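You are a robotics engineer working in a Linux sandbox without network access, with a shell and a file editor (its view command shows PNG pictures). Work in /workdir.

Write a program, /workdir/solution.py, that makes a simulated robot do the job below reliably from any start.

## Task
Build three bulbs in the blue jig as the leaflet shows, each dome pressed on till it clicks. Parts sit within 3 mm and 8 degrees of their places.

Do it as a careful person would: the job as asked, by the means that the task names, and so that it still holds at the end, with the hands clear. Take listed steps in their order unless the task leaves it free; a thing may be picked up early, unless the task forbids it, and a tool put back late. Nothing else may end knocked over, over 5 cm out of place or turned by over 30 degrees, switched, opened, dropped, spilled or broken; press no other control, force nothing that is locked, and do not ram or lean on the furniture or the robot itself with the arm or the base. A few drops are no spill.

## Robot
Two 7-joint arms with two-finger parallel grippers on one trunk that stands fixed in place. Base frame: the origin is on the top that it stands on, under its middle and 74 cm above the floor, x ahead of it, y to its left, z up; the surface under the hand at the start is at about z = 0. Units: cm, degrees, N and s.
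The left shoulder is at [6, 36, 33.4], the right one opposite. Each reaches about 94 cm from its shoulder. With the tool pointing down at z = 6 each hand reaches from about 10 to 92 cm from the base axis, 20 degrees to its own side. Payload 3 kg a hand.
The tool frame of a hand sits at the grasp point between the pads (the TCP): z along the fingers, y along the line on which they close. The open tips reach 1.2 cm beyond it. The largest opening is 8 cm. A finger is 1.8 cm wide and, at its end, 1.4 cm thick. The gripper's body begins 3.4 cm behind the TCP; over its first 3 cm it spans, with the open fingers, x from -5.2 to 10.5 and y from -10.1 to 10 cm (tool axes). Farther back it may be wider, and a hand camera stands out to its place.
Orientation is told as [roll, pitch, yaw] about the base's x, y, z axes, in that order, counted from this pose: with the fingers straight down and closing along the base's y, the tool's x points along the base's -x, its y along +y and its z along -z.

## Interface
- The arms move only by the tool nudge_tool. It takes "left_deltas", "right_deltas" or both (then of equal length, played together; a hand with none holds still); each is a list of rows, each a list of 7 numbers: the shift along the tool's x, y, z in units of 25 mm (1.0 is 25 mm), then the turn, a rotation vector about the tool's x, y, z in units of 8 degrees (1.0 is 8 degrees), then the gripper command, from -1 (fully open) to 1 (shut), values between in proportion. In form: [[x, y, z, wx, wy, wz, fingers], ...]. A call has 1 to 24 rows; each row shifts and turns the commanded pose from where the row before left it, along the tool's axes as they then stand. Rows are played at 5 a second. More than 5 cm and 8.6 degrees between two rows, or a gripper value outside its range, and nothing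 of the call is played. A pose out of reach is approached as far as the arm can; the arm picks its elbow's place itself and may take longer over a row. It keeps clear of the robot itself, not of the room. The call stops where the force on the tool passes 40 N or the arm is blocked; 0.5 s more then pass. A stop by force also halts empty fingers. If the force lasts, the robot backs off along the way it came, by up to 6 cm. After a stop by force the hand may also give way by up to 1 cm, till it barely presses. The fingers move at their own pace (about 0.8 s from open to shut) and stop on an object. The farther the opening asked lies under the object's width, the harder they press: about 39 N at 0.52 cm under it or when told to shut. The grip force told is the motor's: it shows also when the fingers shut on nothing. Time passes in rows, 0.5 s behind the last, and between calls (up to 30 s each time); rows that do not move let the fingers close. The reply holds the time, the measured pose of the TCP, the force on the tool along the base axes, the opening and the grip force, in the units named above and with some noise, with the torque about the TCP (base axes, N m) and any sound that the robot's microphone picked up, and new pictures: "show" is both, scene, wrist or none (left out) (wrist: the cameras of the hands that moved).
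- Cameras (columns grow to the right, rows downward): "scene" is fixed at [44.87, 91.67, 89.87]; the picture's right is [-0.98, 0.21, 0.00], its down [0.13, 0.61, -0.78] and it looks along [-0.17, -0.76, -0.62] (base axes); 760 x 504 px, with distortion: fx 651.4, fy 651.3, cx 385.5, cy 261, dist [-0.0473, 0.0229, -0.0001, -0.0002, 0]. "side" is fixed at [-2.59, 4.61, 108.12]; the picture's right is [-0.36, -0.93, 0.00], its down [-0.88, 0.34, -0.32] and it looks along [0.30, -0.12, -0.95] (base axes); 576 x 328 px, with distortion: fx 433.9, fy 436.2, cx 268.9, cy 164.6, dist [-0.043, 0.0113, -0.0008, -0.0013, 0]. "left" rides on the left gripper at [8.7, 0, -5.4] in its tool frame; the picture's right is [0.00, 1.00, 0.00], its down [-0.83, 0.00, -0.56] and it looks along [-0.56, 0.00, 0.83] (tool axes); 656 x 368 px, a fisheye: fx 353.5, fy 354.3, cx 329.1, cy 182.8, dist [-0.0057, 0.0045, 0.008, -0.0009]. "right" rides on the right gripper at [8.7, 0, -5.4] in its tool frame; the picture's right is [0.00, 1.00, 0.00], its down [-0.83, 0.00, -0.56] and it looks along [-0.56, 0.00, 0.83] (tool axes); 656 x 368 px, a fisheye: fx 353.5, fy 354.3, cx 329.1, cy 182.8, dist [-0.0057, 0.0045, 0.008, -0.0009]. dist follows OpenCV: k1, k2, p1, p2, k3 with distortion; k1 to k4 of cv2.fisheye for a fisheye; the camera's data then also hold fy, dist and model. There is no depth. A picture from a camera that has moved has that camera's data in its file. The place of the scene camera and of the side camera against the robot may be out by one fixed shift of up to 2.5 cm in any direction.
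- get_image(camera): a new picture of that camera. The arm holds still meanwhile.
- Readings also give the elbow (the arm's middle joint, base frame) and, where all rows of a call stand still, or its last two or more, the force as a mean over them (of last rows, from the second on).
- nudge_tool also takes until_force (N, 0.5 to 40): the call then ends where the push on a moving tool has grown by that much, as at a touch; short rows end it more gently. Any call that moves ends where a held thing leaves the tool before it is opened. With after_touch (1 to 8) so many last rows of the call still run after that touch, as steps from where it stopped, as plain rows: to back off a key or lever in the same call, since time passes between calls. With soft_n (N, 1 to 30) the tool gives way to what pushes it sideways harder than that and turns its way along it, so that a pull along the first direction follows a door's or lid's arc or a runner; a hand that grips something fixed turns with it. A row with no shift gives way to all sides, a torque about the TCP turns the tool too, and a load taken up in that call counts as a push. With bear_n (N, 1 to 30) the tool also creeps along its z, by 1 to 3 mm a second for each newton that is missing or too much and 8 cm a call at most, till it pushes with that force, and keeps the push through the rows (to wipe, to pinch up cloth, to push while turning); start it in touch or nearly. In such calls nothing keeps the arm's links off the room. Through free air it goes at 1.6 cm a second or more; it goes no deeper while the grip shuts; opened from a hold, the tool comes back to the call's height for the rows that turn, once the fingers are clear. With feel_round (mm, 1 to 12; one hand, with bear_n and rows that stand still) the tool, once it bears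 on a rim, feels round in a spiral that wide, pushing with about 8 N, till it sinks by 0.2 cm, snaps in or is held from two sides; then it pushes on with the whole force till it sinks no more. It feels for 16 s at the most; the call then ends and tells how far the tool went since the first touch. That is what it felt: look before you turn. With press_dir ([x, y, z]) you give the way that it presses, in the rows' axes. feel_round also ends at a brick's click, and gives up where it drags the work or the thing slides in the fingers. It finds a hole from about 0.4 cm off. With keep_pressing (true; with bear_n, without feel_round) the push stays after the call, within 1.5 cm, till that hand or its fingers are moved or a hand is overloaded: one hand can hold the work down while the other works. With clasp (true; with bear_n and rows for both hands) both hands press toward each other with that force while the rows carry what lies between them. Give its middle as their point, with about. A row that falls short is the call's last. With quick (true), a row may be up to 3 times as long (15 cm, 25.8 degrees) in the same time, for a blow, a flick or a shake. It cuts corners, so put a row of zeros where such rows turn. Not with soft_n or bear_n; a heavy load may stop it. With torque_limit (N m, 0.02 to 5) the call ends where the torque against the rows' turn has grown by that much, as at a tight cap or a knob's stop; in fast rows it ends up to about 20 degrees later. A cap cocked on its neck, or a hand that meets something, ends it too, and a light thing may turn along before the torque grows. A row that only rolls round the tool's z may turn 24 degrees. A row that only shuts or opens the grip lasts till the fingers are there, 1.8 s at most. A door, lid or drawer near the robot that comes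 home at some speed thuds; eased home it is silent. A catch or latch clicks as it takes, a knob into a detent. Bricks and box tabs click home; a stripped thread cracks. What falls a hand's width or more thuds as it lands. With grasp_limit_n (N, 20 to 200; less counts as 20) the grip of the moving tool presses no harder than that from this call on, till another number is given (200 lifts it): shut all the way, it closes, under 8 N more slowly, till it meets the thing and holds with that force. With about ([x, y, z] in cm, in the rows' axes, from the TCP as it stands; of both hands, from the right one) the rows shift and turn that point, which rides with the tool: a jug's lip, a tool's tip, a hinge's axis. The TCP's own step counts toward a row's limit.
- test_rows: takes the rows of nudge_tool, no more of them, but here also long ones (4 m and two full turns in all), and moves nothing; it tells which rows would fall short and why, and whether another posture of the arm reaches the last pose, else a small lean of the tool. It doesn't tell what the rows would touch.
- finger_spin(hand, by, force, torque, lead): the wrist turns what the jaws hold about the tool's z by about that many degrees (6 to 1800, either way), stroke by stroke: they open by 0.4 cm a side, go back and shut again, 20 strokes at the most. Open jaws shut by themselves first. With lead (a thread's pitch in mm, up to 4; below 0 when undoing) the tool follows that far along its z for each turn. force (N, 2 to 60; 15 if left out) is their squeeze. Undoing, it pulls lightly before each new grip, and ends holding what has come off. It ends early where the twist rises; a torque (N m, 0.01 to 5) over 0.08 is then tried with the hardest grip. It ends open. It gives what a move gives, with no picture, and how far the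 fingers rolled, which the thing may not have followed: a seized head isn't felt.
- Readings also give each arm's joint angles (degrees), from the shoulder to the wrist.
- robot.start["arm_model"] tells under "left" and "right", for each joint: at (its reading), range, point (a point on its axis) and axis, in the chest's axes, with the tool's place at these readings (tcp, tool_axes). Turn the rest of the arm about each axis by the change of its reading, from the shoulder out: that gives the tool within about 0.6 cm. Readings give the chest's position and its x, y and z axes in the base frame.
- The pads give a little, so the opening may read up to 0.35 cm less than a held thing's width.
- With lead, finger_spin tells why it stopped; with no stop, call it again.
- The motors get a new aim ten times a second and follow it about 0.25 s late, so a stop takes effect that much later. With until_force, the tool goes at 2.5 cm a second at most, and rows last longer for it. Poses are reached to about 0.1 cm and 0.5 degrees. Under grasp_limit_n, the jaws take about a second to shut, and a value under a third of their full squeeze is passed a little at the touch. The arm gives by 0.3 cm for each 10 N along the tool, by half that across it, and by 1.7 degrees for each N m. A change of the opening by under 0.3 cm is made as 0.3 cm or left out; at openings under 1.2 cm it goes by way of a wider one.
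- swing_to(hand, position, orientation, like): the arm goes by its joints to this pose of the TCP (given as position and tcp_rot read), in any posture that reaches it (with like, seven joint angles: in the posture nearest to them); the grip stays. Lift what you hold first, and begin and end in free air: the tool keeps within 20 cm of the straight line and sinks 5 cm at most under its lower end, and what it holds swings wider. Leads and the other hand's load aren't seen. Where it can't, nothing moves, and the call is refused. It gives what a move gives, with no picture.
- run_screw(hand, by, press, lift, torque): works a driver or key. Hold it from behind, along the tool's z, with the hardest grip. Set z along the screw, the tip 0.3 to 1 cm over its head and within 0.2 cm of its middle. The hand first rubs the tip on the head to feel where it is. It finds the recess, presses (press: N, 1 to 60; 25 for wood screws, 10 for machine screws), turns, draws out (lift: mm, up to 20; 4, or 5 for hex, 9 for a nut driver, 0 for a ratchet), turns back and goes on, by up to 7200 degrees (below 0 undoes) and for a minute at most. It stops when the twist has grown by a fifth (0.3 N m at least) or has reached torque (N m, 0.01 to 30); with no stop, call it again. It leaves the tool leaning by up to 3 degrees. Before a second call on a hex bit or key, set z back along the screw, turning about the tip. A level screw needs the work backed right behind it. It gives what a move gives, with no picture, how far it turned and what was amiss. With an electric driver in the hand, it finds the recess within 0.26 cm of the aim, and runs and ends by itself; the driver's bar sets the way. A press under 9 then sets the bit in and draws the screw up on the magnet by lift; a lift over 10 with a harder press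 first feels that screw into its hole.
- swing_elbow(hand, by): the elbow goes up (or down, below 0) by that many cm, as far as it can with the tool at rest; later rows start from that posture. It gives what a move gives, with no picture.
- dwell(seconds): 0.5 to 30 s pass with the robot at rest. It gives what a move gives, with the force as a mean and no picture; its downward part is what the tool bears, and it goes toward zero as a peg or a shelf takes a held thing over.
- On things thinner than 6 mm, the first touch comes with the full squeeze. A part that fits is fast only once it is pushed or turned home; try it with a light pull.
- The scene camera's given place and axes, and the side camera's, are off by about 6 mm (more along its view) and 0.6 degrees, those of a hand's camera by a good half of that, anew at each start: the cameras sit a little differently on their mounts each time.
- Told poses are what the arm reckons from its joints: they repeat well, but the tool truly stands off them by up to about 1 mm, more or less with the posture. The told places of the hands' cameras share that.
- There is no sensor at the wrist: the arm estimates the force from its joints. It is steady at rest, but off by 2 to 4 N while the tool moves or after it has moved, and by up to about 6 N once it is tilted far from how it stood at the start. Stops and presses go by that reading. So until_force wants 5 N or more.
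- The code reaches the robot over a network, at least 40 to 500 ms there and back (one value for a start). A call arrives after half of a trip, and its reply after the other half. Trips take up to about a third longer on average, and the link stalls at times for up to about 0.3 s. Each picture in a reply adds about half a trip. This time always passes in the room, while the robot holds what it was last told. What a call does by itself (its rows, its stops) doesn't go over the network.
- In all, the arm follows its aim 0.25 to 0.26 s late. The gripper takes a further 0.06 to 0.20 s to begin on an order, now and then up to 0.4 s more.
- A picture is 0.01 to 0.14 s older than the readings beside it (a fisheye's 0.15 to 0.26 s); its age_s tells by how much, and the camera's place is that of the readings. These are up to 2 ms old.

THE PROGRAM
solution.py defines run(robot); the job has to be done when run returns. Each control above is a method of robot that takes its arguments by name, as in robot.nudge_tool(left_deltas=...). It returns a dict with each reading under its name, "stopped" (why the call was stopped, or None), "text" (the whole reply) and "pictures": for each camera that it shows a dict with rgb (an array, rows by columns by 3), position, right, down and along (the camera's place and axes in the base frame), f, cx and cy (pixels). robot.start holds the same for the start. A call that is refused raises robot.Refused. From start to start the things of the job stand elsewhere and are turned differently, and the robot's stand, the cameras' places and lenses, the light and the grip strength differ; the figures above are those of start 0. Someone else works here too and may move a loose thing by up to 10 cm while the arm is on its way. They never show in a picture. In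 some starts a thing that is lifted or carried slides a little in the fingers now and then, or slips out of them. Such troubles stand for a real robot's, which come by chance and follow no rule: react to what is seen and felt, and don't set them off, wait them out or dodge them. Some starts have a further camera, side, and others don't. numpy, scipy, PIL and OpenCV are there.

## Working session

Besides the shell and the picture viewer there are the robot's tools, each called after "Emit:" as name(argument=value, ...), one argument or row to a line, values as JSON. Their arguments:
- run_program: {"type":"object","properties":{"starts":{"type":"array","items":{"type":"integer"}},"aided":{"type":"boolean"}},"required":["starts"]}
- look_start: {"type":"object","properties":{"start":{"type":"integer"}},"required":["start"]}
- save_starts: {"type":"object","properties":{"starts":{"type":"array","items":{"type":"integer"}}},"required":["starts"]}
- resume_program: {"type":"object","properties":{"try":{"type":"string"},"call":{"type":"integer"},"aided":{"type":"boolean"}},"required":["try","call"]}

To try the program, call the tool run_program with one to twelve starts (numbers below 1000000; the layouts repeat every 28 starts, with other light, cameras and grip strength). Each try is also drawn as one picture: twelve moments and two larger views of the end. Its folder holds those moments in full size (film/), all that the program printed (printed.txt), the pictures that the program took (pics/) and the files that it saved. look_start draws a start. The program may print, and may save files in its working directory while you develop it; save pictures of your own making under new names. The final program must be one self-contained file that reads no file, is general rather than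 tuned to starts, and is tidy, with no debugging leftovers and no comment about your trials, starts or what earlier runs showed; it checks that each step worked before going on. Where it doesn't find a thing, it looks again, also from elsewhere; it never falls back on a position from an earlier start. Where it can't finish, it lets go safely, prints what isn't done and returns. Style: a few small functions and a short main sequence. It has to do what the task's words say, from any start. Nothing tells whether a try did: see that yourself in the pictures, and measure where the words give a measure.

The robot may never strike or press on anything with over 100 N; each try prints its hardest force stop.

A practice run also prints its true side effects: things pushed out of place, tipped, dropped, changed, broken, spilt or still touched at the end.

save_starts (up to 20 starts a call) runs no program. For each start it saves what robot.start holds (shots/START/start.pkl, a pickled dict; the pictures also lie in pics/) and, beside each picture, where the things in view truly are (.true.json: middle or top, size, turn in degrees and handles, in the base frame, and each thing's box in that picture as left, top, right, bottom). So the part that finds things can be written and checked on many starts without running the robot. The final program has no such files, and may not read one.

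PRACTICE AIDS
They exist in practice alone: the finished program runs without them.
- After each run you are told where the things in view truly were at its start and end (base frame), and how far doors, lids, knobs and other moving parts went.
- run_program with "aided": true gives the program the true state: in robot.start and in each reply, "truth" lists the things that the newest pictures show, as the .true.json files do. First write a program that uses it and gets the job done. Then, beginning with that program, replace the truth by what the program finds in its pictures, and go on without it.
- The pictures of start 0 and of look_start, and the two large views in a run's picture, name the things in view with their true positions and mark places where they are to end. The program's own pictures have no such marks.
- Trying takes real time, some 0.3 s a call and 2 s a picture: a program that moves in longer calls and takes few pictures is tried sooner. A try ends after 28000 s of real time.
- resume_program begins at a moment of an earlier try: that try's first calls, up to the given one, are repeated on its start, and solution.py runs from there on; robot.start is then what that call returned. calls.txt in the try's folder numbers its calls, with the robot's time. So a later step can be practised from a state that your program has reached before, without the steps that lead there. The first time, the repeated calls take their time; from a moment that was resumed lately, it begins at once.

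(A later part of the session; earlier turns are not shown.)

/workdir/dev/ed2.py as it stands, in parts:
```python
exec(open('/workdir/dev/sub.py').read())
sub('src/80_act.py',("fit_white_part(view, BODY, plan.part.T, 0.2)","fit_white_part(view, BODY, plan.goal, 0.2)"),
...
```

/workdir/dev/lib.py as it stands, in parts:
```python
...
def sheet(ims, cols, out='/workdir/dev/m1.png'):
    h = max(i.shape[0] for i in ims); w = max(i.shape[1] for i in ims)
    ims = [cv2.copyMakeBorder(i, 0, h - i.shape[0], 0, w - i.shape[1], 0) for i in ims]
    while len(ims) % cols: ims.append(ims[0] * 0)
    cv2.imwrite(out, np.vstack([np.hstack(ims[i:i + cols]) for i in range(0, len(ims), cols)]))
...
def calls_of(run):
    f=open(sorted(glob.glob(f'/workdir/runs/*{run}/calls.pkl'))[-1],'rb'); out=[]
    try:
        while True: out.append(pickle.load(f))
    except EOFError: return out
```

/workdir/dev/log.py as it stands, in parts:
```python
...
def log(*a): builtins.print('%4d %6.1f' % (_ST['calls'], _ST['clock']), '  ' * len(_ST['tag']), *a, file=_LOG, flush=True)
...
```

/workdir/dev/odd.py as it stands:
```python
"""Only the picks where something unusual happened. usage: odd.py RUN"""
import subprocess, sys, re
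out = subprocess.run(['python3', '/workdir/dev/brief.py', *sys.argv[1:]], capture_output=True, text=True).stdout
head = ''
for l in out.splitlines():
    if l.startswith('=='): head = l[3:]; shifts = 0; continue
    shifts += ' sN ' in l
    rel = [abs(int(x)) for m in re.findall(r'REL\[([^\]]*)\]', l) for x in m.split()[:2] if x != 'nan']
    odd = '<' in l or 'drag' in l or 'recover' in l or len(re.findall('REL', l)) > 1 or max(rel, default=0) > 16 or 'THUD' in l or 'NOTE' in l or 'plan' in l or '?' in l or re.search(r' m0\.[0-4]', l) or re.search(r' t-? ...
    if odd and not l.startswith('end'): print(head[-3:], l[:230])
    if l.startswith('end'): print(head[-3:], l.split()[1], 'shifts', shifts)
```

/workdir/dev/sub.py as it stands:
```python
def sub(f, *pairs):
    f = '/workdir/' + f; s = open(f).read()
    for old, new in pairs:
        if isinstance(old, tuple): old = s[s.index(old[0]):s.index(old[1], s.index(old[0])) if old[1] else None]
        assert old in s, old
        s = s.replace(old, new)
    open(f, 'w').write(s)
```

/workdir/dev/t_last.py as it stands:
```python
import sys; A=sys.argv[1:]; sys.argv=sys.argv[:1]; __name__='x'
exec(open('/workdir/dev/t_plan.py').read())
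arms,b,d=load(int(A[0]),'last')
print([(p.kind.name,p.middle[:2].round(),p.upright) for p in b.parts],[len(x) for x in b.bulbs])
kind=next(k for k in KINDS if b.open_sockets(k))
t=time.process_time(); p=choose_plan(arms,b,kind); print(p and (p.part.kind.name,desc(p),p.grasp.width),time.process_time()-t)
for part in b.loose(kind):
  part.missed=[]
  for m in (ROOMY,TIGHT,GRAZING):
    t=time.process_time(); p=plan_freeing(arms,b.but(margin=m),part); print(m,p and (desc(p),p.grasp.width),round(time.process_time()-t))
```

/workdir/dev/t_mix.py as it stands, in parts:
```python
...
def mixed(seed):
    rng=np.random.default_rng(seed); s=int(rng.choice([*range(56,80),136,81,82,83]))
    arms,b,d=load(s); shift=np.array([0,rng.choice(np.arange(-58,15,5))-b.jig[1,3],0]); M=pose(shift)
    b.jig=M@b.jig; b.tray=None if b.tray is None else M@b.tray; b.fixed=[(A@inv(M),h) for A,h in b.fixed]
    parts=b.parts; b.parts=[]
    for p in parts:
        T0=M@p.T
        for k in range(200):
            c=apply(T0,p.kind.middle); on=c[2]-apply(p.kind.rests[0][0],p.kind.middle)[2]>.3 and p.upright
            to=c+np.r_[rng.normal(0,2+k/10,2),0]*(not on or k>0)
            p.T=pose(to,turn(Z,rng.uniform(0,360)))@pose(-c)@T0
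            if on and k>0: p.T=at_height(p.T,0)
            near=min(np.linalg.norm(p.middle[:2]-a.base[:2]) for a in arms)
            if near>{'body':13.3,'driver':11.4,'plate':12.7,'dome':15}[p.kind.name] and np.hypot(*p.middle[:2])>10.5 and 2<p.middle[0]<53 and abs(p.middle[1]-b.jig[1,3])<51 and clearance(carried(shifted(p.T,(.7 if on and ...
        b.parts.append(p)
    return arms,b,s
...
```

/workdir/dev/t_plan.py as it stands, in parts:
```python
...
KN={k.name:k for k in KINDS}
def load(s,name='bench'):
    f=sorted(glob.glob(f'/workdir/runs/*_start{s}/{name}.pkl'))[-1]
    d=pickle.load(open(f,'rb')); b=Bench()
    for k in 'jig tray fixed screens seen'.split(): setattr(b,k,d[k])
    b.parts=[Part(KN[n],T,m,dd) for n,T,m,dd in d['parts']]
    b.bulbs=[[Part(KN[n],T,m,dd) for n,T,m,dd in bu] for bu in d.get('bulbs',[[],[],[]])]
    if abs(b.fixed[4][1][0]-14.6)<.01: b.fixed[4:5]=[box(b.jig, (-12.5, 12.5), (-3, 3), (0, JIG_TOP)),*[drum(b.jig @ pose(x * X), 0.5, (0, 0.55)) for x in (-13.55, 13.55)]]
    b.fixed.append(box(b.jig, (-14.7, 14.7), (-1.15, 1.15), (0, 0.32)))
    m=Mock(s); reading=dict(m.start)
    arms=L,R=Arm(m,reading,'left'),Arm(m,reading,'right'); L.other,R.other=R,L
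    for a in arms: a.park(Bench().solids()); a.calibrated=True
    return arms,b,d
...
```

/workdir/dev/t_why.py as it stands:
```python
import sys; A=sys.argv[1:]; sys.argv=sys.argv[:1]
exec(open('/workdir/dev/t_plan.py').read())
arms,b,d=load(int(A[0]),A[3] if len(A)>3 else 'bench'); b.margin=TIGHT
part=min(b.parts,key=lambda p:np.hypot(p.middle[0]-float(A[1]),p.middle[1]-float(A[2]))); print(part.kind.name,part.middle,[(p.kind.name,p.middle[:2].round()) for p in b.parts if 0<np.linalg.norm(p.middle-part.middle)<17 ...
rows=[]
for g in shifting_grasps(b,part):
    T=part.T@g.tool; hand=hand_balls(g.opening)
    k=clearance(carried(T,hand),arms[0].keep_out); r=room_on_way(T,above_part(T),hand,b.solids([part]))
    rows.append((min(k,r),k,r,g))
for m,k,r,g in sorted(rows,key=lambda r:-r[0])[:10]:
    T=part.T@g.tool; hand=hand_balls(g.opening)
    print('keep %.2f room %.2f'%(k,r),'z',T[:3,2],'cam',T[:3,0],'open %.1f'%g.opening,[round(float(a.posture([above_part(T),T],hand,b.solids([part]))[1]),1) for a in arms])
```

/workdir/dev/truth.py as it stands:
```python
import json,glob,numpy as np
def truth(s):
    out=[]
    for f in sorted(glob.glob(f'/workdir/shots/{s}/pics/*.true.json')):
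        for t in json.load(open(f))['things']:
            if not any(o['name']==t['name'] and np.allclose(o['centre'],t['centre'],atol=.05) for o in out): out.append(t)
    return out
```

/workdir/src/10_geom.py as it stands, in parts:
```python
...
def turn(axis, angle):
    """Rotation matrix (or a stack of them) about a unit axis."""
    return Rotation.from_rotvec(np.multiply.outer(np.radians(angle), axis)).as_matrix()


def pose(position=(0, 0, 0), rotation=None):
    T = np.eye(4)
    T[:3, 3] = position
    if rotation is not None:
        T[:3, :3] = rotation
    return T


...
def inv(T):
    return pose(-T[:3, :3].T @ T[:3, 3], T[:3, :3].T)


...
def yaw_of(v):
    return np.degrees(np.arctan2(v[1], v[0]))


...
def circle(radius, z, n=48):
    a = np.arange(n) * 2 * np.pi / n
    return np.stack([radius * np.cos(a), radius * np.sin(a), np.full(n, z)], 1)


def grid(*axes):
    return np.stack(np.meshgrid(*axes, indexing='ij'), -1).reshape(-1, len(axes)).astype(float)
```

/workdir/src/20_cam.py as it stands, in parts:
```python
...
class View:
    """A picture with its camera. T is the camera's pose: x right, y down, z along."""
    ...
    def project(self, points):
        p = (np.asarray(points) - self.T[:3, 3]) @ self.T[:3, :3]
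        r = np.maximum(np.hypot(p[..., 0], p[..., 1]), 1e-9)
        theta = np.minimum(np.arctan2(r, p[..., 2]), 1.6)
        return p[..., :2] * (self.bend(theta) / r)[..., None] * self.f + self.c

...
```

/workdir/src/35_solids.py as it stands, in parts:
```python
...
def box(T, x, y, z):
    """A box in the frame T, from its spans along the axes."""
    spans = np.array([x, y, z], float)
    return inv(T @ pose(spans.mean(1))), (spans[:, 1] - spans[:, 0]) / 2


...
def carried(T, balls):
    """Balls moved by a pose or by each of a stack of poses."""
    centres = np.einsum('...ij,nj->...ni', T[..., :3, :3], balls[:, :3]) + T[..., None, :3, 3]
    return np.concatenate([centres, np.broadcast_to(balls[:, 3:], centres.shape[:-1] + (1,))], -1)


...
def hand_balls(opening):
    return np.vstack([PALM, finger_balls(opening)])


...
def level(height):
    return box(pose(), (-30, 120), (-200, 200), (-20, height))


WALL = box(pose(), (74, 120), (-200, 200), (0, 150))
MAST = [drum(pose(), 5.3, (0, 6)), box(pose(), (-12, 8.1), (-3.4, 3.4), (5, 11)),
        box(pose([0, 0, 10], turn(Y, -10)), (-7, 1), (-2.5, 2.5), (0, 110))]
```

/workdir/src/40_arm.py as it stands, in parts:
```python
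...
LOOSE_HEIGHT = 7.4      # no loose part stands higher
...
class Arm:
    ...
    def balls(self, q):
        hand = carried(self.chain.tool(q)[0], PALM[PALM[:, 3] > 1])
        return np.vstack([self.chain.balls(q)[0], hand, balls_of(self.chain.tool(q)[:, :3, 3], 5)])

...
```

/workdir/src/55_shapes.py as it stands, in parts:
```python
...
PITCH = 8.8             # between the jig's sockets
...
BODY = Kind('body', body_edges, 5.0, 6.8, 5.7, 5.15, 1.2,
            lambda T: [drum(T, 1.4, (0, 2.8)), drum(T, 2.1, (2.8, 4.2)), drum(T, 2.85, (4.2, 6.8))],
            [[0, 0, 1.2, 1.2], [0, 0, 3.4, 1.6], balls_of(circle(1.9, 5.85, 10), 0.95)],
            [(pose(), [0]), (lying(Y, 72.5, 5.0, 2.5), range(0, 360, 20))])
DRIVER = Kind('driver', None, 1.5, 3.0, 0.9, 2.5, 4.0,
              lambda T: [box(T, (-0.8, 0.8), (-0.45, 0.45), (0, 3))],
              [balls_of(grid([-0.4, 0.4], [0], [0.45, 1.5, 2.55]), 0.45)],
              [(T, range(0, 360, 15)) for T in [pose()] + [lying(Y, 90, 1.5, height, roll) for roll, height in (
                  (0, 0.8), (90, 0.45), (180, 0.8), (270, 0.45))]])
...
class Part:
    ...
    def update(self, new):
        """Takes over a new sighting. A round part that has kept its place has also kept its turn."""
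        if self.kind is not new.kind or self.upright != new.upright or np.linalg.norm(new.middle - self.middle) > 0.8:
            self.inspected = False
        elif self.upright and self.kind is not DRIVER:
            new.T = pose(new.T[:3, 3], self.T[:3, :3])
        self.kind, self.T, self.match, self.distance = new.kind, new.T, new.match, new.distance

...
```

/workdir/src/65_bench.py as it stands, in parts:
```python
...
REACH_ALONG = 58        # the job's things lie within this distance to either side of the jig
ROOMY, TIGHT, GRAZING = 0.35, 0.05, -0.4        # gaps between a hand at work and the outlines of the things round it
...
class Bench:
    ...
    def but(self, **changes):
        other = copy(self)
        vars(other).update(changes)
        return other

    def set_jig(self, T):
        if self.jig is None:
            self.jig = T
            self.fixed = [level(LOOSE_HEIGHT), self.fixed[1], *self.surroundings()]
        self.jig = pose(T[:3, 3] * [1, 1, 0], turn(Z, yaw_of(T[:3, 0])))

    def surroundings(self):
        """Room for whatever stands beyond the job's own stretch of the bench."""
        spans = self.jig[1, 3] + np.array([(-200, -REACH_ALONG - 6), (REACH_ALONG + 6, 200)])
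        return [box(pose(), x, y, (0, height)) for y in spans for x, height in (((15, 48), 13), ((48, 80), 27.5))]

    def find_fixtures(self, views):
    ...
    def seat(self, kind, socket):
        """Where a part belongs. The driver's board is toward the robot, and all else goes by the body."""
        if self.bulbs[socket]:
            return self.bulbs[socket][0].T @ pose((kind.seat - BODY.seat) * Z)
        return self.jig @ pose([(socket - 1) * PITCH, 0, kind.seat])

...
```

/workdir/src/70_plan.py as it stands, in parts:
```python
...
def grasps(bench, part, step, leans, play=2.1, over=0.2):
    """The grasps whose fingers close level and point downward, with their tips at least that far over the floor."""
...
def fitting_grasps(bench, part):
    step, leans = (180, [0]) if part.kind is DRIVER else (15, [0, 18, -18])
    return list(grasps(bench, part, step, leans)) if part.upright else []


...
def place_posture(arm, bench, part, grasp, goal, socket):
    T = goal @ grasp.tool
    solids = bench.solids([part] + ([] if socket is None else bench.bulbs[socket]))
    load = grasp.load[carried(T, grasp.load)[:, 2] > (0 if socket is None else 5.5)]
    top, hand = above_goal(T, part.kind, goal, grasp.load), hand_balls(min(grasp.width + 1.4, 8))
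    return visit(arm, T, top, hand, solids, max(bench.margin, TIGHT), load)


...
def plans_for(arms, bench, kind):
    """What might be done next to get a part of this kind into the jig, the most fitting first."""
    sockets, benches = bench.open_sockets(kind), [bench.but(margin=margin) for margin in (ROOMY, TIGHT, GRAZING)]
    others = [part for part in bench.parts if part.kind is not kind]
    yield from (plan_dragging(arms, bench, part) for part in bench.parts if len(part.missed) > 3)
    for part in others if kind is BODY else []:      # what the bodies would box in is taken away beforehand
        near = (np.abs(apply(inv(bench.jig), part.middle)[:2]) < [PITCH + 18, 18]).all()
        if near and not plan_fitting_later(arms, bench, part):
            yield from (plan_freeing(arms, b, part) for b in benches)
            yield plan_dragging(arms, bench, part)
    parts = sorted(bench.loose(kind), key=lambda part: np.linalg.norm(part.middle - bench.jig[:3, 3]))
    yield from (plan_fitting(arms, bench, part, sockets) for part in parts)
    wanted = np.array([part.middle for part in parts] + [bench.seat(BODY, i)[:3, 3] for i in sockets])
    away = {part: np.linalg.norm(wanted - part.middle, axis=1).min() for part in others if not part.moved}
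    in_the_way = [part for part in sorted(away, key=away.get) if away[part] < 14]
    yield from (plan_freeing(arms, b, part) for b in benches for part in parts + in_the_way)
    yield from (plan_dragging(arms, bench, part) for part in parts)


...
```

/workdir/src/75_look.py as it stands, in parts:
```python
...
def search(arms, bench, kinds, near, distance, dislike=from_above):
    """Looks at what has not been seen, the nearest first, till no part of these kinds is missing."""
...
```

```bash
cd /workdir && python3 dev/odd.py 026 | grep -v "^173" | cut -c1-220; python3 dev/brief.py 026 173 | cut -c1-200 | head -32; cat /tmp/mx3.txt | wc -l; grep -E "FAIL|DRAG|LOOP|Error|[0-9]s.*[0-9]s" /tmp/mx3.txt
```

```text
164 406 l dome (39,2) s2 c1.0 REFIT-NO <the dome isn't where it was> recover search <the dome is gone> recover search
164 853.4s shifts 5
165 667.0s shifts 1
166 680.6s shifts 2
167  NO search plan15s
167 84 l body (29,-3) s0 c1.6 m0.86 REL[11 -8 -16] !1.12 t0 <the body is gone> recover search t-31
167 163 l body (46,11) s2 c3.1 m0.82 REL[-18 -1 23] !2.70 m0.81 REL[-15 -2 19] !2.69 m0.80 REL[0 2 -2] !1.13 t-1
167 847.6s shifts 3
168 112 r body (22,27) s2 c6.9 RR m0.67 REL[5 -1 -7] !1.13 t-5 <the body doesn't sit right> recover put_aside RR m0.92 !-0.08 search t-4
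168 864.1s shifts 1
169 86 l body (18,4) s0 c3.9 m0.82 REL[3 -4 3] !1.15 t2 t4
169 132 r body (26,21) s2 c5.4 RR m0.87 REL[-3 4 -12] !1.13 t6 <the body doesn't sit right> recover put_aside RR m0.85 !-0.12 search t6
169 183 r body (46,-69) s2 c4.9 RRR m0.88 REL[10 -1 -12] !2.68 m0.88 REL[9 -3 -6] !1.09 t-1
169 786.2s shifts 1
170 211 l driver (42,54) s1 c1.0 !12.15 THUD LEFT THE recover search
170 466 r dome (29,-26) s0 c4.7 RRR m0.73 REL[4 3 9] !7.71 m0.63 REL[6 -2 17] !7.74 m0.65 REL[-2 3 14] !7.53 !z12.79 !z12.68 SNAP p0.03
170 817.0s shifts 4
171 796.0s shifts 1
172 64 l driver (33,-5) sN c5.3 REFIT-NO <the driver isn't where it was> recover search
172 138 l body (16,-9) s0 c1.5 !3.83 LEFT THE <the left hand didn't get to its place> recover search <the body is gone> recover search t0
172 211 r body (50,-52) sN c11.1 !8.26 LEFT THE recover search
172 228 r body (47,-46) sN c11.6 m0.44 !0.07 t-37
172 249 r body (46,-49) s2 c5.6 RR m0.82 REL[5 -3 -13] !1.17 t-8 <the body doesn't sit right> recover put_aside RR m0.85 !-0.09 search t-8
172 1007.6s shifts 6
174 797.2s shifts 2
219 85 l driver (32,14) sN c12.3 !z2.16 <something is in the way to the driver> recover search
219 95 r driver (32,14) sN c13.2 !z2.23 <something is in the way to the driver> recover search
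219 108 r driver (32,14) sN c17.0 !z2.36 <something is in the way to the driver> recover search
219 120 l driver (32,14) sN c17.7 !z2.05 <something is in the way to the driver> recover search drag !z2.18 <the driver is gone> recover search
219 266 r body (33,-12) sN c9.3 m0.42 !0.06 t44
219 972.3s shifts 10
== 026_start173
 search
63 l driver (31,-4) sN c3.7 m0.92 !-0.01 t58
87 l body (8,-14) s0 c2.1 m0.87 REL[15 -9 -30] !1.11 t1 t5
116 r body (2,18) s1 c7.1 NO recover put_aside m0.85 !-0.07 search t-43
142 r body (33,26) s1 c5.7 !3.81 LEFT THE <the right hand didn't get to its place> recover !z10.58 LEFT THE search t-1
159 r body (46,-68) s1 c5.2 RRRR m0.86 REL[7 -1 -9] !1.16 t5 <the body doesn't sit right> recover put_aside !29.89 PASSED <the right arm was stopped on its way> recover put_aside m0.85 !-0.09 search t
210 r body (46,-68) s1 c5.2 !17.70 PASSED recover !17.55 PASSED put_aside m0.86 !-0.06 search t0
233 r body (46,-68) s1 c5.2 RRRR m0.90 REL[4 2 -4] !1.13 t1
263 r driver (19,23) sN c7.8 m0.99
284 l body (33,29) sN c24.8 m0.79 !0.88
308 l body (45,10) sN c11.5 m0.87 !-0.05 t-63
328 l body (38,-10) s2 c3.4 m0.84 REL[6 -4 -17] !1.15 t1
351 l driver (36,-1) s0 c1.0 m0.89 REL[-3 3 -8] !z8.19 p-0.01
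377 l driver (46,16) s1 c0.7 m0.89 REL[2 -7 -2] !z8.19 p-0.01 plan56s plan54s drag !z4.26 <the driver is gone> recover search plan55s plan54s drag !z4.25 <the driver is gone> recover search plan57s pl
end 2029.6s real 3497 cpu 2024
30
44 18 -53 sss.....ssDRAGdr[ 14. -93.] 36sDRAGdr[ 10. -95.] 38sDRAGdr[  6. -98.] 41sDRAGdr[  2. -98.] 28sDRAGdr[  2. -93.] 23sDRAGdr[ -2. -95.] 25sDRAGdr[  2. -95.] 24sDRAGdr[ -2. -98.] 24sDRAGdr[  3. -98.] 23sDRAGdr[  -1. -100.] 24sDRAGdr[   4. -100.] 24sDRAGdr[  -0. -102.] 25sLOOP.... 372s
53 21 -58 .....s 20ss 23sDRAGdr[  9. -24.] 64sDRAGdr[ 12. -20.] 72sDRAGdr[ 14. -16.] 54sDRAGdr[ 18. -16.] 53sDRAGdr[ 22. -18.] 53sDRAGdr[ 26. -21.] 58sDRAGdr[ 30. -23.] 53sDRAGdr[ 32. -27.] 53sDRAGdr[ 30. -23.] 54sDRAGdr[ 32. -27.] 58sDRAGdr[ 30. -23.] 62sDRAGdr[ 32. -27.] 61sLOOP.... 742s
58 14 -38 ssss..s..DRAGdr[ 34. -80.] 66sDRAGdr[34.  5.] 70sDRAGdr[31.  3.] 70sDRAGdr[27.  0.] 69sDRAGdr[24. -3.] 70sDRAGdr[24. -8.] 67sDRAGdr[24. -3.] 65sDRAGdr[24. -8.] 61sDRAGdr[24. -3.] 62sDRAGdr[24. -8.] 62sDRAGdr[24. -3.] 63sDRAGdr[24. -8.] 61sDRAGdr[24. -3.] 66sDRAGdr[24. -8.] 64sDRAGdr[24. -3.] 66sLOOP.. 1006s
```

```bash
cd /workdir && pkill -f t_mix; cat > dev/t_yaw.py <<'EOF'
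import re,glob,sys,numpy as np
w=lambda a:(a+90)%180-90
rows=[]
for f in sorted(sum([glob.glob(f'/workdir/runs/{r}_*/log.txt') for r in sys.argv[1:]],[])):
    cur=None
    for l in open(f):
        m=re.search(r' pick  <plan (\w+) <body .*sock(\d).*g\[(.*)\]>',l)
        if m:
            from scipy.spatial.transform import Rotation as R
            g=R.from_rotvec(np.array(m[3].split(),float),degrees=True).as_matrix()
            cur=dict(f=f[14:26],arm=m[1][0],lean=np.degrees(np.arcsin(g[2,0])).round(),R=0); rows.append(cur); continue
        if ' pick ' in l or 'recover' in l: cur=None
        if cur is None: continue
        if 'REFUSED' in l: cur['R']+=1
        m=re.search(r'(REFIT|HELD) body.*tilt ([\d.]+)/(\S+) yaw (-?\d+)/(-?[\d.]+)',l)
        if m and m[1] not in cur: cur[m[1]]=w(float(m[4])-float(m[5])); cur['tilt']=(m[2],m[3])
        m=re.search(r'pocket_turn = (-?[\d.]+)',l)
        if m and 'HELD' in cur and 't' not in cur: cur['t']=float(m[1])
rows=[r for r in rows if 't' in r and 'REFIT' in r]
for key in (lambda r:(abs(r['lean'])>5,r['R']>0),):
  for k in sorted(set(map(key,rows))):
    s=[r for r in rows if key(r)==k]; print(k,len(s),*['%s sd %.1f'%(n,np.sqrt(np.mean([r[n]**2 for r in s]))) for n in ('REFIT','HELD','t')])
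for r in rows:
    if abs(r['t'])>3 or abs(r['HELD'])>3: print(r)
EOF
python3 dev/t_yaw.py 022 023 024 026 | cut -c1-200; grep -B7 -A2 "passed its" runs/026_start173/trace.txt | cut -c1-185
```

```text
(np.False_, False) 96 REFIT sd 0.7 HELD sd 1.1 t sd 1.2
(np.False_, True) 37 REFIT sd 0.5 HELD sd 1.8 t sd 2.1
(np.True_, False) 9 REFIT sd 0.3 HELD sd 0.5 t sd 0.7
(np.True_, True) 5 REFIT sd 0.6 HELD sd 1.8 t sd 2.4
{'f': '022_start119', 'arm': 'r', 'lean': np.float64(0.0), 'R': 0, 'REFIT': 0.0, 'tilt': ('0.1', '0'), 'HELD': 4.0, 't': -4.0}
{'f': '023_start134', 'arm': 'l', 'lean': np.float64(0.0), 'R': 0, 'REFIT': 0.0, 'tilt': ('0.6', '1'), 'HELD': -4.0, 't': 4.0}
{'f': '024_start138', 'arm': 'l', 'lean': np.float64(0.0), 'R': 0, 'REFIT': 0.0, 'tilt': ('0.6', '1'), 'HELD': 4.0, 't': -3.0}
{'f': '024_start141', 'arm': 'l', 'lean': np.float64(0.0), 'R': 0, 'REFIT': 0.0, 'tilt': ('0.1', '1'), 'HELD': -3.0, 't': 4.0}
{'f': '026_start168', 'arm': 'r', 'lean': np.float64(18.0), 'R': 2, 'REFIT': 1.0, 'tilt': ('1.1', '0'), 'HELD': 4.0, 't': -5.0}
{'f': '026_start169', 'arm': 'r', 'lean': np.float64(0.0), 'R': 2, 'REFIT': 0.0, 'tilt': ('0.3', '0'), 'HELD': -5.0, 't': 6.0}
{'f': '026_start172', 'arm': 'r', 'lean': np.float64(0.0), 'R': 2, 'REFIT': 0.0, 'tilt': ('0.5', '0'), 'HELD': 8.0, 't': -8.0}
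{'f': '026_start173', 'arm': 'r', 'lean': np.float64(0.0), 'R': 4, 'REFIT': -1.0, 'tilt': ('4.1', '4'), 'HELD': -4.0, 't': 5.0}
```

```bash
cd /workdir && grep -n "passed" runs/026_start173/log.txt | cut -c1-160; sed -n '186,196p;211,222p' runs/026_start173/trace.txt | cut -c1-175
```

```text
92: 196  361.4      ! ght ha e on the tool passed its limit at 40 N (  [ 61.16 -45.06  34.52] w 5.66 foot 29.89
108: 219  394.1  ! ght ha e on the tool passed its limit at 40 N (  [ 58.32 -60.13  23.68] w 5.68 foot 17.70
110: 220  395.4    ! ght ha e on the tool passed its limit at 40 N (  [ 58.25 -60.1   23.56] w 5.68 foot 17.55
 186  335.0 check r get_i  T[ 27.24 -15.01  11.97][-13.5  32.3  43.5] w7.15 F [ 1. -1.  1.]   
 187  336.2 check r nudge n1 g7.80 grasp=25 T[ 27.24 -15.01  11.97][-13.5  32.3  43.5] w7.75 F [ 1. -1.  1.]   
 188  340.9 check r swing off73 T[ 35.26 -19.92  17.83][ 15.7   1.9 -63.1] w7.75 F [ 1. -1.  3.] [   8.   -0.    8.  145. -155.  -28. -122.]  
 189  344.3 check r swing off4 T[ 24.23 -17.96  11.18][  0.1   0.3 -45.4] w7.75 F [ 2. -1.  1.] [  98.   11.  -60.  152. -156.  -25. -119.]  
 190  345.1 check r nudge n1 g7.80  T[ 24.24 -17.96  11.18][  0.1   0.3 -45.4] w7.75 F [ 2. -1.  1.]   
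 191  347.2 check r nudge n4 g7.80 until=8 T[ 24.17 -17.96   7.54][ -0.1   0.1 -45.3] w7.75 F [ 2. -0.  1.]   
 192  348.8 check r nudge n1 g0.00 grasp=25 T[ 24.17 -17.96   7.54][ -0.1   0.1 -45.3] w5.66 F [ 2. -0.  1.]   
 193  350.4 recover r dwell  T[ 24.17 -17.96   7.54][ -0.1   0.1 -45.3] w5.66 F [ 2. -0.  1.]   
 194  352.4 recover r nudge n6 g0.00  T[ 24.19 -17.94  15.72][ -0.1   0.1 -45.3] w5.66 F [ 2. -0.  2.]   
 195  358.6 put_aside r swing off1 T[ 59.39 -30.54  40.83][  81.8   -9.1 -141.2] w5.66 F [2. 1. 1.] [  24.  -16.  -27.  134. -118.   -1.  -86.]  
 196  361.4 put_aside r swing off109 T[ 61.16 -45.06  34.52][-47.9  28.8 133.6] w5.66 F [1. 1. 0.] [   3.   -8.   -8.  135.  -60.   35. -102.] stopped (right han 
 211  381.4 pick r nudge n1 g7.80 grasp=25 T[ 50.12 -68.64  11.77][ 2.5 34.  -8.2] w7.75 F [-1. -1.  2.]   
 212  383.5 pick r swing off0 T[ 45.97 -68.04  10.12][ -0.1  -0.1 -41.9] w7.75 F [-0.  0.  2.] [-35.  18.  -4. 135.   2.  27.   2.]  
 213  384.6 pick r dwell  T[ 46.   -68.02  10.12][ -0.1  -0.1 -41.8] w7.75 F [0. 0. 2.]   
 214  384.6 pick r get_i  T[ 46.   -68.02  10.12][ -0.1  -0.1 -41.8] w7.75 F [0. 0. 2.]   
 215  385.5 pick r nudge n1 g7.80  T[ 46.   -68.02  10.12][ -0.1  -0.1 -41.8] w7.75 F [0. 0. 2.]   
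 216  387.7 pick r nudge n4 g7.80 until=8 T[ 46.06 -67.91   6.29][ -0.1   0.  -41.8] w7.75 F [1. 0. 1.]   
 217  389.8 pick r nudge n1 g0.00 grasp=25 T[ 46.05 -67.94   6.29][ -0.1   0.  -41.8] w5.68 F [1. 0. 1.]   
 218  391.0 pick r nudge n3 g0.00  T[ 46.04 -67.89  10.14][ -0.1   0.  -41.8] w5.68 F [-1. -1.  1.]   
 219  394.1  r swing off103 T[ 58.32 -60.13  23.68][-2.6 20.4 46.1] w5.68 F [-0.  0.  0.] [-17.  18.  -4. 108. -16.  68. -60.] stopped (right han 
 220  395.4 recover r dwell  T[ 58.25 -60.1   23.56][-3.2 19.4 46.2] w5.68 F [-8.  3. -2.]  stopped (right han 
 221  397.8 put_aside r swing off1 T[ 46.04 -68.05  13.04][ -0.3   0.1 -44.5] w5.68 F [-0.  1.  1.] [-37.  14.  -2. 135.   0.  32.   6.]  
 222  398.8 put_aside r swing off3 T[ 46.08 -68.     9.06][ -0.3   0.1 -44.9] w5.68 F [ 1. -0.  2.] [-37.  19.  -2. 135.   1.  26.   6.]  
```

```bash
cd /workdir && ls runs/026_start173/film runs/026_start173/pics | head -30 | tr '\n' ' '; ls shots/5 shots/5/pics; cat > /tmp/a.py <<'EOF'
exec(open('/workdir/dev/lib.py').read())
ims=[]
for s,wx in ((5,69),(0,74)):
    st=pickle.load(open(f'/workdir/shots/{s}/start.pkl','rb')); v=View(st['pictures']['scene'])
    pts=[grid([wx],np.arange(-100,60,2.),[0]),grid([wx],[-60,-20,20],np.arange(0,40,1.)),grid([74.],np.arange(-100,60,2.),[0])]
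    im=np.clip(st['pictures']['scene']['rgb'][:,:,::-1]*1.,0,255).astype(np.uint8).copy()
    for P,c in zip(pts[::-1],((0,255,0),(0,0,255),(0,0,255))):
        for p in v.project(P): cv2.circle(im,tuple(int(a) for a in p),1,c,-1)
    ims.append(im)
sheet(ims,2)
EOF
python3 /tmp/a.py
```

```text
runs/026_start173/film: 00_0s.png 01_54s.png 02_106s.png 03_158s.png 04_250s.png 05_383s.png 06_606s.png 07_812s.png 08_1055s.png 09_1297s.png 10_1622s.png 11_2030s.png  runs/026_start173/pics: 000_left.json 000_left.png 000_right.json 000_right.png 000_scene.json 000_scene.png 000_side.json 000_side.png 013_right.json 013_right.png 016_right.json 016_right.png 025_left.json 025_left.png 029_left.json shots/5:
pics
start.pkl

shots/5/pics:
000_left.json
000_left.png
000_left.true.json
000_right.json
000_right.png
000_right.true.json
000_scene.json
000_scene.png
000_scene.true.json
000_side.json
000_side.png
000_side.true.json
```

View /workdir/dev/m1.png

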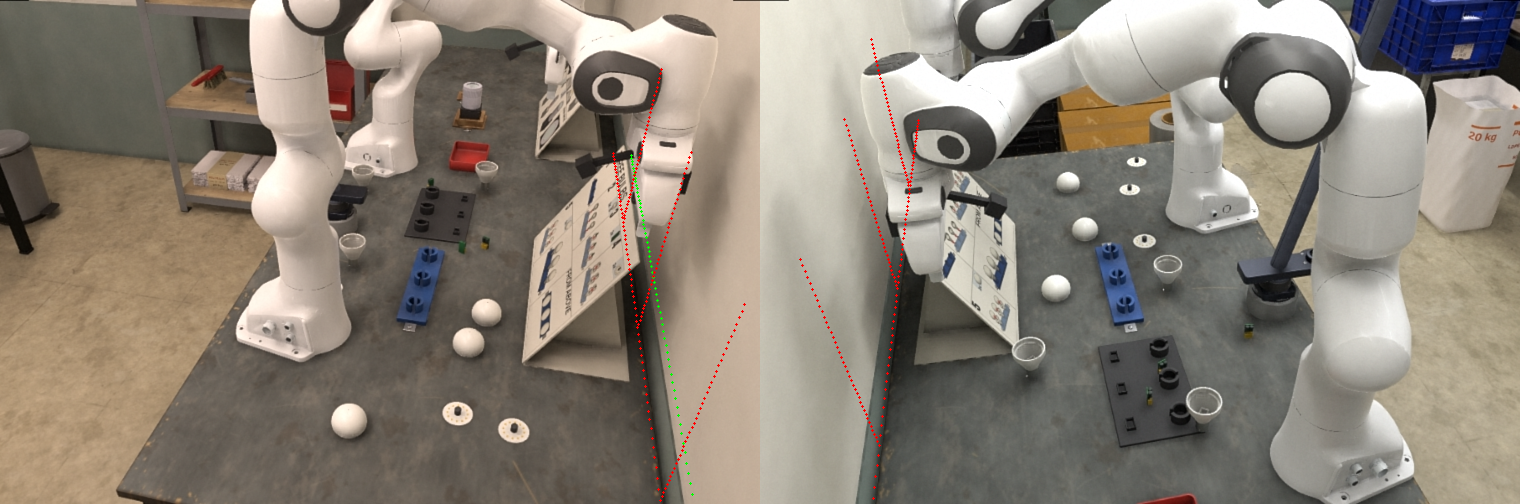

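```bash
cd /workdir && cat > /tmp/a.py <<'EOF'
import sys; sys.argv=['x']; __name__='x'
exec(open('/workdir/dev/t_plan.py').read())
arms,b,d=load(173); R=arms[1]
for i,(c,a,r) in enumerate(calls_of('026_start173')):
    if 'passed' in str(r.get('stopped')):
        R.reading.update(r); al=np.vstack([R.chain.balls(R.joints)[0],carried(R.tool,hand_balls(5.7))]); k=(al[:,0]+al[:,3]).argmax(); print(i,k,al[k],al[k,0]+al[k,3],r['stopped'][:160])
print(b.jig[:3,3])
EOF
python3 /tmp/a.py; grep -n "WALL\|48\b\|43,\|47,\| 26)" src/*.py | cut -c1-170; python3 dev/t_why.py 173 54.9 26 last | head -4; cat > dev/t_sock.py <<'EOF'
# which sockets can take a driver / body / plate / dome, for stands of the robot
import sys; A=sys.argv[1:]; sys.argv=sys.argv[:1]; __name__='x'
exec(open('/workdir/dev/t_plan.py').read())
arms,b0,d=load(56)
kind=KN[A[0]]
for jx in map(float,A[1:]):
  row=[]
  for jy in np.arange(-58,20,5):
    M=pose([jx-b0.jig[0,3],jy-b0.jig[1,3],0]); b=b0.but(jig=M@b0.jig,fixed=[(T@inv(M),h) for T,h in b0.fixed],parts=[])
    b.bulbs=[[Part(BODY,b.jig@pose([(i-1)*PITCH,0,1.2]))] for i in range(3)]
    part=Part(kind,pose([40,0,0])); s=''
    for i in range(3):
        if kind is BODY: b.bulbs=[[Part(BODY,b.jig@pose([(k-1)*PITCH,0,1.2]))]*(k!=i) for k in range(3)]
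        ok=[any(place_posture(a,b,part,g,b.seat(kind,i),i)[0] is not None for g in fitting_grasps(b,part)) for a in arms]
        s+='-RLB'[2*ok[0]+ok[1]]
    row.append('%d:%s'%(jy,s))
  print(jx,' '.join(row),flush=True)
EOF
python3 dev/t_sock.py driver 29.2 24.2 19.2
```

```text
195 33 [ 66.35 -36.37  37.02   0.75] 67.10255836272985 stopped (right hand): the force on the tool passed its limit at 40 N (the readings are from after the stop); the commanded pose is now the measured one
218 20 [ 65.03 -56.16  45.14   4.8 ] 69.83099745775895 stopped (right hand): the force on the tool passed its limit at 40 N (the readings are from after the stop); the commanded pose is now the measured one
219 20 [ 64.55 -56.07  45.03   4.8 ] 69.34793981668163 stopped (right hand): the force on the tool passed its limit at 40 N (the readings are from after the stop); the commanded pose is now the measured one
[ 24.21 -17.99   0.  ]
src/10_geom.py:87:def circle(radius, z, n=48):
src/35_solids.py:71:    [4, 0, 0, 48, 5.5], [4, 0, 0, 55, 6], [4, 0, 5, 62, 5.7], [4, 0, -5, 62, 5.7],
src/35_solids.py:86:WALL = box(pose(), (74, 120), (-200, 200), (0, 150))
src/50_edges.py:13:def hoop(radius, z, brighter, eye, n=48, centre=0.0):
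src/50_edges.py:24:def lathe_outline(profile, eye, n=48):
src/65_bench.py:20:        self.fixed = [level(13), box(pose(), (43, 80), (-200, 200), (0, 27.5))]     # till more has been seen
src/65_bench.py:42:        return [box(pose(), x, y, (0, height)) for y in spans for x, height in (((15, 48), 13), ((48, 80), 27.5))]
src/65_bench.py:59:            self.fixed.append(box(pose(), (48, 80), (-200, 200), (0, 27.5)))
src/65_bench.py:85:        return (np.abs(points[..., 0] - 26) < 31) & (np.abs(points[..., 1] - self.jig[1, 3]) < REACH_ALONG)
src/65_bench.py:89:        return [WALL, *MAST, *self.fixed, *(solid for part in parts for solid in part.solids)]
src/70_plan.py:158:    spots = grid(np.arange(12, 47, 2), bench.jig[1, 3] + np.arange(-50, 51, 2), [0])
driver [54.79 25.94  1.5 ] []
keep 8.00 room 2.00 z [ 0.  0. -1.] cam [-0.87  0.5   0.  ] open 3.0 [0.5, 0.8]
keep 8.00 room 2.00 z [-0.27  0.15 -0.95] cam [-0.82  0.48  0.31] open 3.0 [0.5, 2.1]
keep 8.00 room 2.00 z [ 0.27 -0.15 -0.95] cam [-0.82  0.48 -0.31] open 3.0 [0.5, 0.8]
29.2 -58:RRR -53:RRR -48:RRR -43:RRR -38:BRR -33:BRR -28:BBR -23:BBR -18:BBB -13:BBB -8:BBL -3:BBB 2:BBB 7:RBB 12:BBB 17:BRB
24.2 -58:RRR -53:-RR -48:-RR -43:--R -38:--R -33:B-- -28:B-- -23:BB- -18:BBR -13:BBB -8:BBB -3:BBL 2:BBB 7:BBB 12:BRB 17:LBB
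19.2 -58:-RR -53:-RR -48:--R -43:--R -38:--- -33:--- -28:B-- -23:B-- -18:LB- -13:BBR -8:BBB -3:BBB 2:BBB 7:BRB 12:BBB 17:-BR
```

```bash
cd /workdir && python3 - <<'EOF'
exec(open('/workdir/dev/sub.py').read())
sub('src/35_solids.py',("WALL = box(pose(), (74, 120), (-200, 200), (0, 150))\n",""))
sub('src/65_bench.py',
("""        self.fixed = [level(13), box(pose(), (43, 80), (-200, 200), (0, 27.5))]     # till more has been seen
""","""        self.origin = pose([24, 0, 0])      # the base's axes at the jig; till it is found, as near as it may be
        self.fixed = [level(13), self.across(14, 27.5)]     # till more has been seen
"""),
("""            self.fixed = [level(LOOSE_HEIGHT), self.fixed[1], *self.surroundings()]
        self.jig = pose(T[:3, 3] * [1, 1, 0], turn(Z, yaw_of(T[:3, 0])))
""","""XX"""),
("""        if self.jig is None:
            self.jig = T
XX""","""        first, self.origin = self.jig is None, pose(T[:3, 3] * [1, 1, 0])
        self.jig = self.origin @ pose(rotation=turn(Z, yaw_of(T[:3, 0])))
        if first:
            self.fixed = [level(LOOSE_HEIGHT), self.across(14, 27.5), *self.surroundings()]

    def across(self, behind, height, span=(-200, 200)):
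        \"\"\"All that lies farther than this behind the jig, up to the height.\"\"\"
        return box(self.origin, (behind, 90), span, (0, height))
"""),
("""        spans = self.jig[1, 3] + np.array([(-200, -REACH_ALONG - 6), (REACH_ALONG + 6, 200)])
        return [box(pose(), x, y, (0, height)) for y in spans for x, height in (((15, 48), 13), ((48, 80), 27.5))]
""","""        spans = (-200, -REACH_ALONG - 6), (REACH_ALONG + 6, 200)
        return [self.across(behind, height, span) for span in spans for behind, height in ((-14, 13), (19, 27.5))]
"""),
("self.fixed.append(box(pose(), (48, 80), (-200, 200), (0, 27.5)))","self.fixed.append(self.across(19, 27.5))"),
("return [WALL, *MAST,","return [self.across(WALL, 150), *MAST,"),
("ROOMY, TIGHT,","WALL = 44               # and the wall stands this far behind it\nROOMY, TIGHT,"),
("(np.abs(points[..., 0] - 26) < 31) & (np.abs(points[..., 1] - self.jig[1, 3]) < REACH_ALONG)","(np.abs(points - self.jig[:3, 3] + 3 * X)[..., :2] < [31, REACH_ALONG]).all(-1)"))
sub('src/70_plan.py',
("spots = grid(np.arange(12, 47, 2), bench.jig[1, 3] + np.arange(-50, 51, 2), [0])","spots = bench.jig[:3, 3] + grid(np.arange(-17, 18, 2), np.arange(-50, 51, 2), [0])"),
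("step, leans = (180, [0]) if part.kind is DRIVER","step, leans = (90, [0]) if part.kind is DRIVER"))
sub('dev/t_plan.py',("    b.parts=[Part(","    b.origin=pose(b.jig[:3,3])\n    b.parts=[Part("))
sub('dev/t_sock.py',("b0.but(jig=M@b0.jig,","b0.but(jig=M@b0.jig,origin=M@b0.origin,"))
sub('dev/t_mix.py',("b.jig=M@b.jig;","b.jig=M@b.jig; b.origin=M@b.origin;"))
EOF
sed -n 1,45p src/65_bench.py | tail -32; python3 dev/t_sock.py driver 24.2 19.2 & (for k in body plate dome; do python3 dev/t_sock.py $k 24.2; done); wait
```

```text
    blue = mosaic(views, lambda view: ramp(view.blue, 0.07, 0.14), JIG_TOP)
    return find_oblong(blue, mosaic(views, bare, 0.5), (12.45, 2.97), range(-180, 0, 5))


class Bench:
    def __init__(self):
        self.jig = self.tray = None
        self.origin = pose([24, 0, 0])      # the base's axes at the jig; till it is found, as near as it may be
        self.fixed = [level(13), self.across(14, 27.5)]     # till more has been seen
        self.screens = []           # corners of things that hide the top
        self.parts = []             # the loose ones
        self.bulbs = [[], [], []]   # the parts that sit in each socket
        self.unchecked = None       # the plan by which a part was put in that has still to be checked
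        self.seen = np.zeros(CELLS.shape[:2], bool)
        self.margin = ROOMY

    def but(self, **changes):
        other = copy(self)
        vars(other).update(changes)
        return other

    def set_jig(self, T):
        first, self.origin = self.jig is None, pose(T[:3, 3] * [1, 1, 0])
        self.jig = self.origin @ pose(rotation=turn(Z, yaw_of(T[:3, 0])))
        if first:
            self.fixed = [level(LOOSE_HEIGHT), self.across(14, 27.5), *self.surroundings()]

    def across(self, behind, height, span=(-200, 200)):
        """All that lies farther than this behind the jig, up to the height."""
        return box(self.origin, (behind, 90), span, (0, height))

    def surroundings(self):
24.2 -58:RRR -53:RRR -48:-RR -43:-RR -38:R-R -33:B-R -28:BR- -23:BB- -18:BBR -13:BBB -8:BBB -3:BBL 2:BBB 7:BBB 12:BRB 17:LBB
19.2 -58:-RR -53:-RR -48:--R -43:--R -38:--- -33:--- -28:B-- -23:B-- -18:LB- -13:BBR -8:BBB -3:BBB 2:BBB 7:BBB 12:BBB 17:-BR
24.2 -58:RRR -53:RRR -48:-RR -43:LRR -38:B-R -33:BLR -28:BBL -23:BBB -18:BBB -13:BBB -8:BBB -3:BBB 2:BBB 7:BBB 12:BBB 17:BBB
24.2 -58:RRR -53:RRR -48:-RR -43:LRR -38:B-R -33:BL- -28:BBL -23:BBL -18:BBB -13:BBB -8:BBB -3:BBB 2:BBB 7:BBB 12:BBB 17:BBB
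24.2 -58:RRR -53:RRR -48:-RR -43:LRR -38:L-R -33:BL- -28:BBL -23:BBL -18:BBB -13:BBB -8:BBB -3:BBB 2:BBB 7:BBB 12:BBB 17:BBB
```

```bash
cd /workdir && cat > /tmp/b.py <<'EOF'
import sys; A=sys.argv[1:]; sys.argv=sys.argv[:1]; __name__='x'
exec(open('/workdir/dev/t_plan.py').read())
arms,b0,d=load(56)
for kind in [KN[a] for a in A]:
  for jx,sy in [(24.2,y) for y in (-26.8,-29.2,-31.8,-34.2,-36.8,-39.2,-41.8,-44.2)]:
    M=pose([jx-b0.jig[0,3],sy-b0.jig[1,3],0]); b=b0.but(jig=M@b0.jig,origin=M@b0.origin,fixed=[(T@inv(M),h) for T,h in b0.fixed],parts=[])
    part=Part(kind,pose([40,0,0])); b.bulbs=[[Part(BODY,b.jig@pose([(k-1)*PITCH,0,1.2]))]*(k!=1 or kind is not BODY) for k in range(3)]
    s=''
    for lean in (0,10,18,25,32):
        gs=list(grasps(b,part,90 if kind is DRIVER else 15,[lean,-lean]))
        ok=[min([place_posture(a,b,part,g,b.seat(kind,1),1)[1] for g in gs]) for a in arms]
        s+=' %d:L%.0f/R%.0f'%(lean,*ok)
    print(kind.name,sy,s.replace('inf','-'),flush=True)
EOF
python3 /tmp/b.py driver body & python3 /tmp/b.py plate > /tmp/o2.txt; wait; cat /tmp/o2.txt; python3 dev/t_last.py 173
```

```text
driver -26.8  0:L-/R6 10:L2/R7 18:L2/R- 25:L2/R- 32:L2/R5
driver -29.2  0:L-/R6 10:L3/R- 18:L2/R- 25:L2/R- 32:L2/R5
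driver -31.8  0:L-/R- 10:L-/R- 18:L3/R- 25:L3/R- 32:L2/R7
driver -34.2  0:L-/R- 10:L-/R- 18:L4/R- 25:L3/R- 32:L2/R-
driver -36.8  0:L-/R- 10:L-/R- 18:L-/R- 25:L4/R- 32:L3/R-
driver -39.2  0:L-/R- 10:L-/R- 18:L-/R- 25:L-/R- 32:L-/R7
driver -41.8  0:L-/R6 10:L-/R- 18:L-/R- 25:L-/R- 32:L-/R6
driver -44.2  0:L-/R6 10:L-/R- 18:L-/R- 25:L-/R- 32:L-/R4
body -26.8  0:L-/R- 10:L1/R5 18:L2/R7 25:L2/R- 32:L2/R4
body -29.2  0:L-/R- 10:L2/R5 18:L2/R7 25:L2/R- 32:L2/R6
body -31.8  0:L-/R- 10:L4/R5 18:L2/R8 25:L2/R- 32:L2/R-
body -34.2  0:L-/R- 10:L-/R5 18:L3/R- 25:L3/R- 32:L2/R-
body -36.8  0:L-/R- 10:L-/R5 18:L4/R- 25:L3/R- 32:L3/R-
body -39.2  0:L-/R- 10:L-/R5 18:L-/R- 25:L4/R- 32:L3/R-
body -41.8  0:L-/R- 10:L-/R5 18:L-/R- 25:L-/R- 32:L6/R7
body -44.2  0:L-/R- 10:L-/R5 18:L-/R7 25:L-/R- 32:L-/R5
plate -26.8  0:L-/R- 10:L1/R5 18:L2/R7 25:L2/R- 32:L2/R4
plate -29.2  0:L-/R- 10:L2/R5 18:L2/R7 25:L2/R- 32:L2/R5
plate -31.8  0:L-/R- 10:L3/R5 18:L2/R- 25:L2/R- 32:L2/R5
plate -34.2  0:L-/R- 10:L-/R5 18:L3/R- 25:L2/R- 32:L2/R-
plate -36.8  0:L-/R- 10:L-/R5 18:L4/R- 25:L2/R- 32:L3/R-
plate -39.2  0:L-/R- 10:L-/R5 18:L-/R- 25:L4/R- 32:L3/R6
plate -41.8  0:L-/R- 10:L-/R5 18:L-/R- 25:L-/R- 32:L5/R5
plate -44.2  0:L-/R- 10:L-/R5 18:L-/R7 25:L-/R- 32:L-/R4
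[('dome', array([ 39., -25.]), np.True_), ('dome', array([ 36., -35.]), np.True_), ('dome', array([ 19., -58.]), np.True_), ('plate', array([ 36., -51.]), np.True_), ('plate', array([ 46., -53.]), np.True_), ('plate', array([  5., -23.]), np.True_), ('driver', array([55., 26.]), np.True_)] [2, 2, 1]
('driver', 'r c8.9 s2 lean0', np.float64(1.6000000000000003)) 0.17121201100000005
0.35 ('l c11.0 s[41. 14.] lean0', np.float64(0.9)) 2
0.05 ('l c11.0 s[41. 14.] lean0', np.float64(0.9)) 1
-0.4 ('l c11.0 s[41. 14.] lean0', np.float64(0.9)) 1
```

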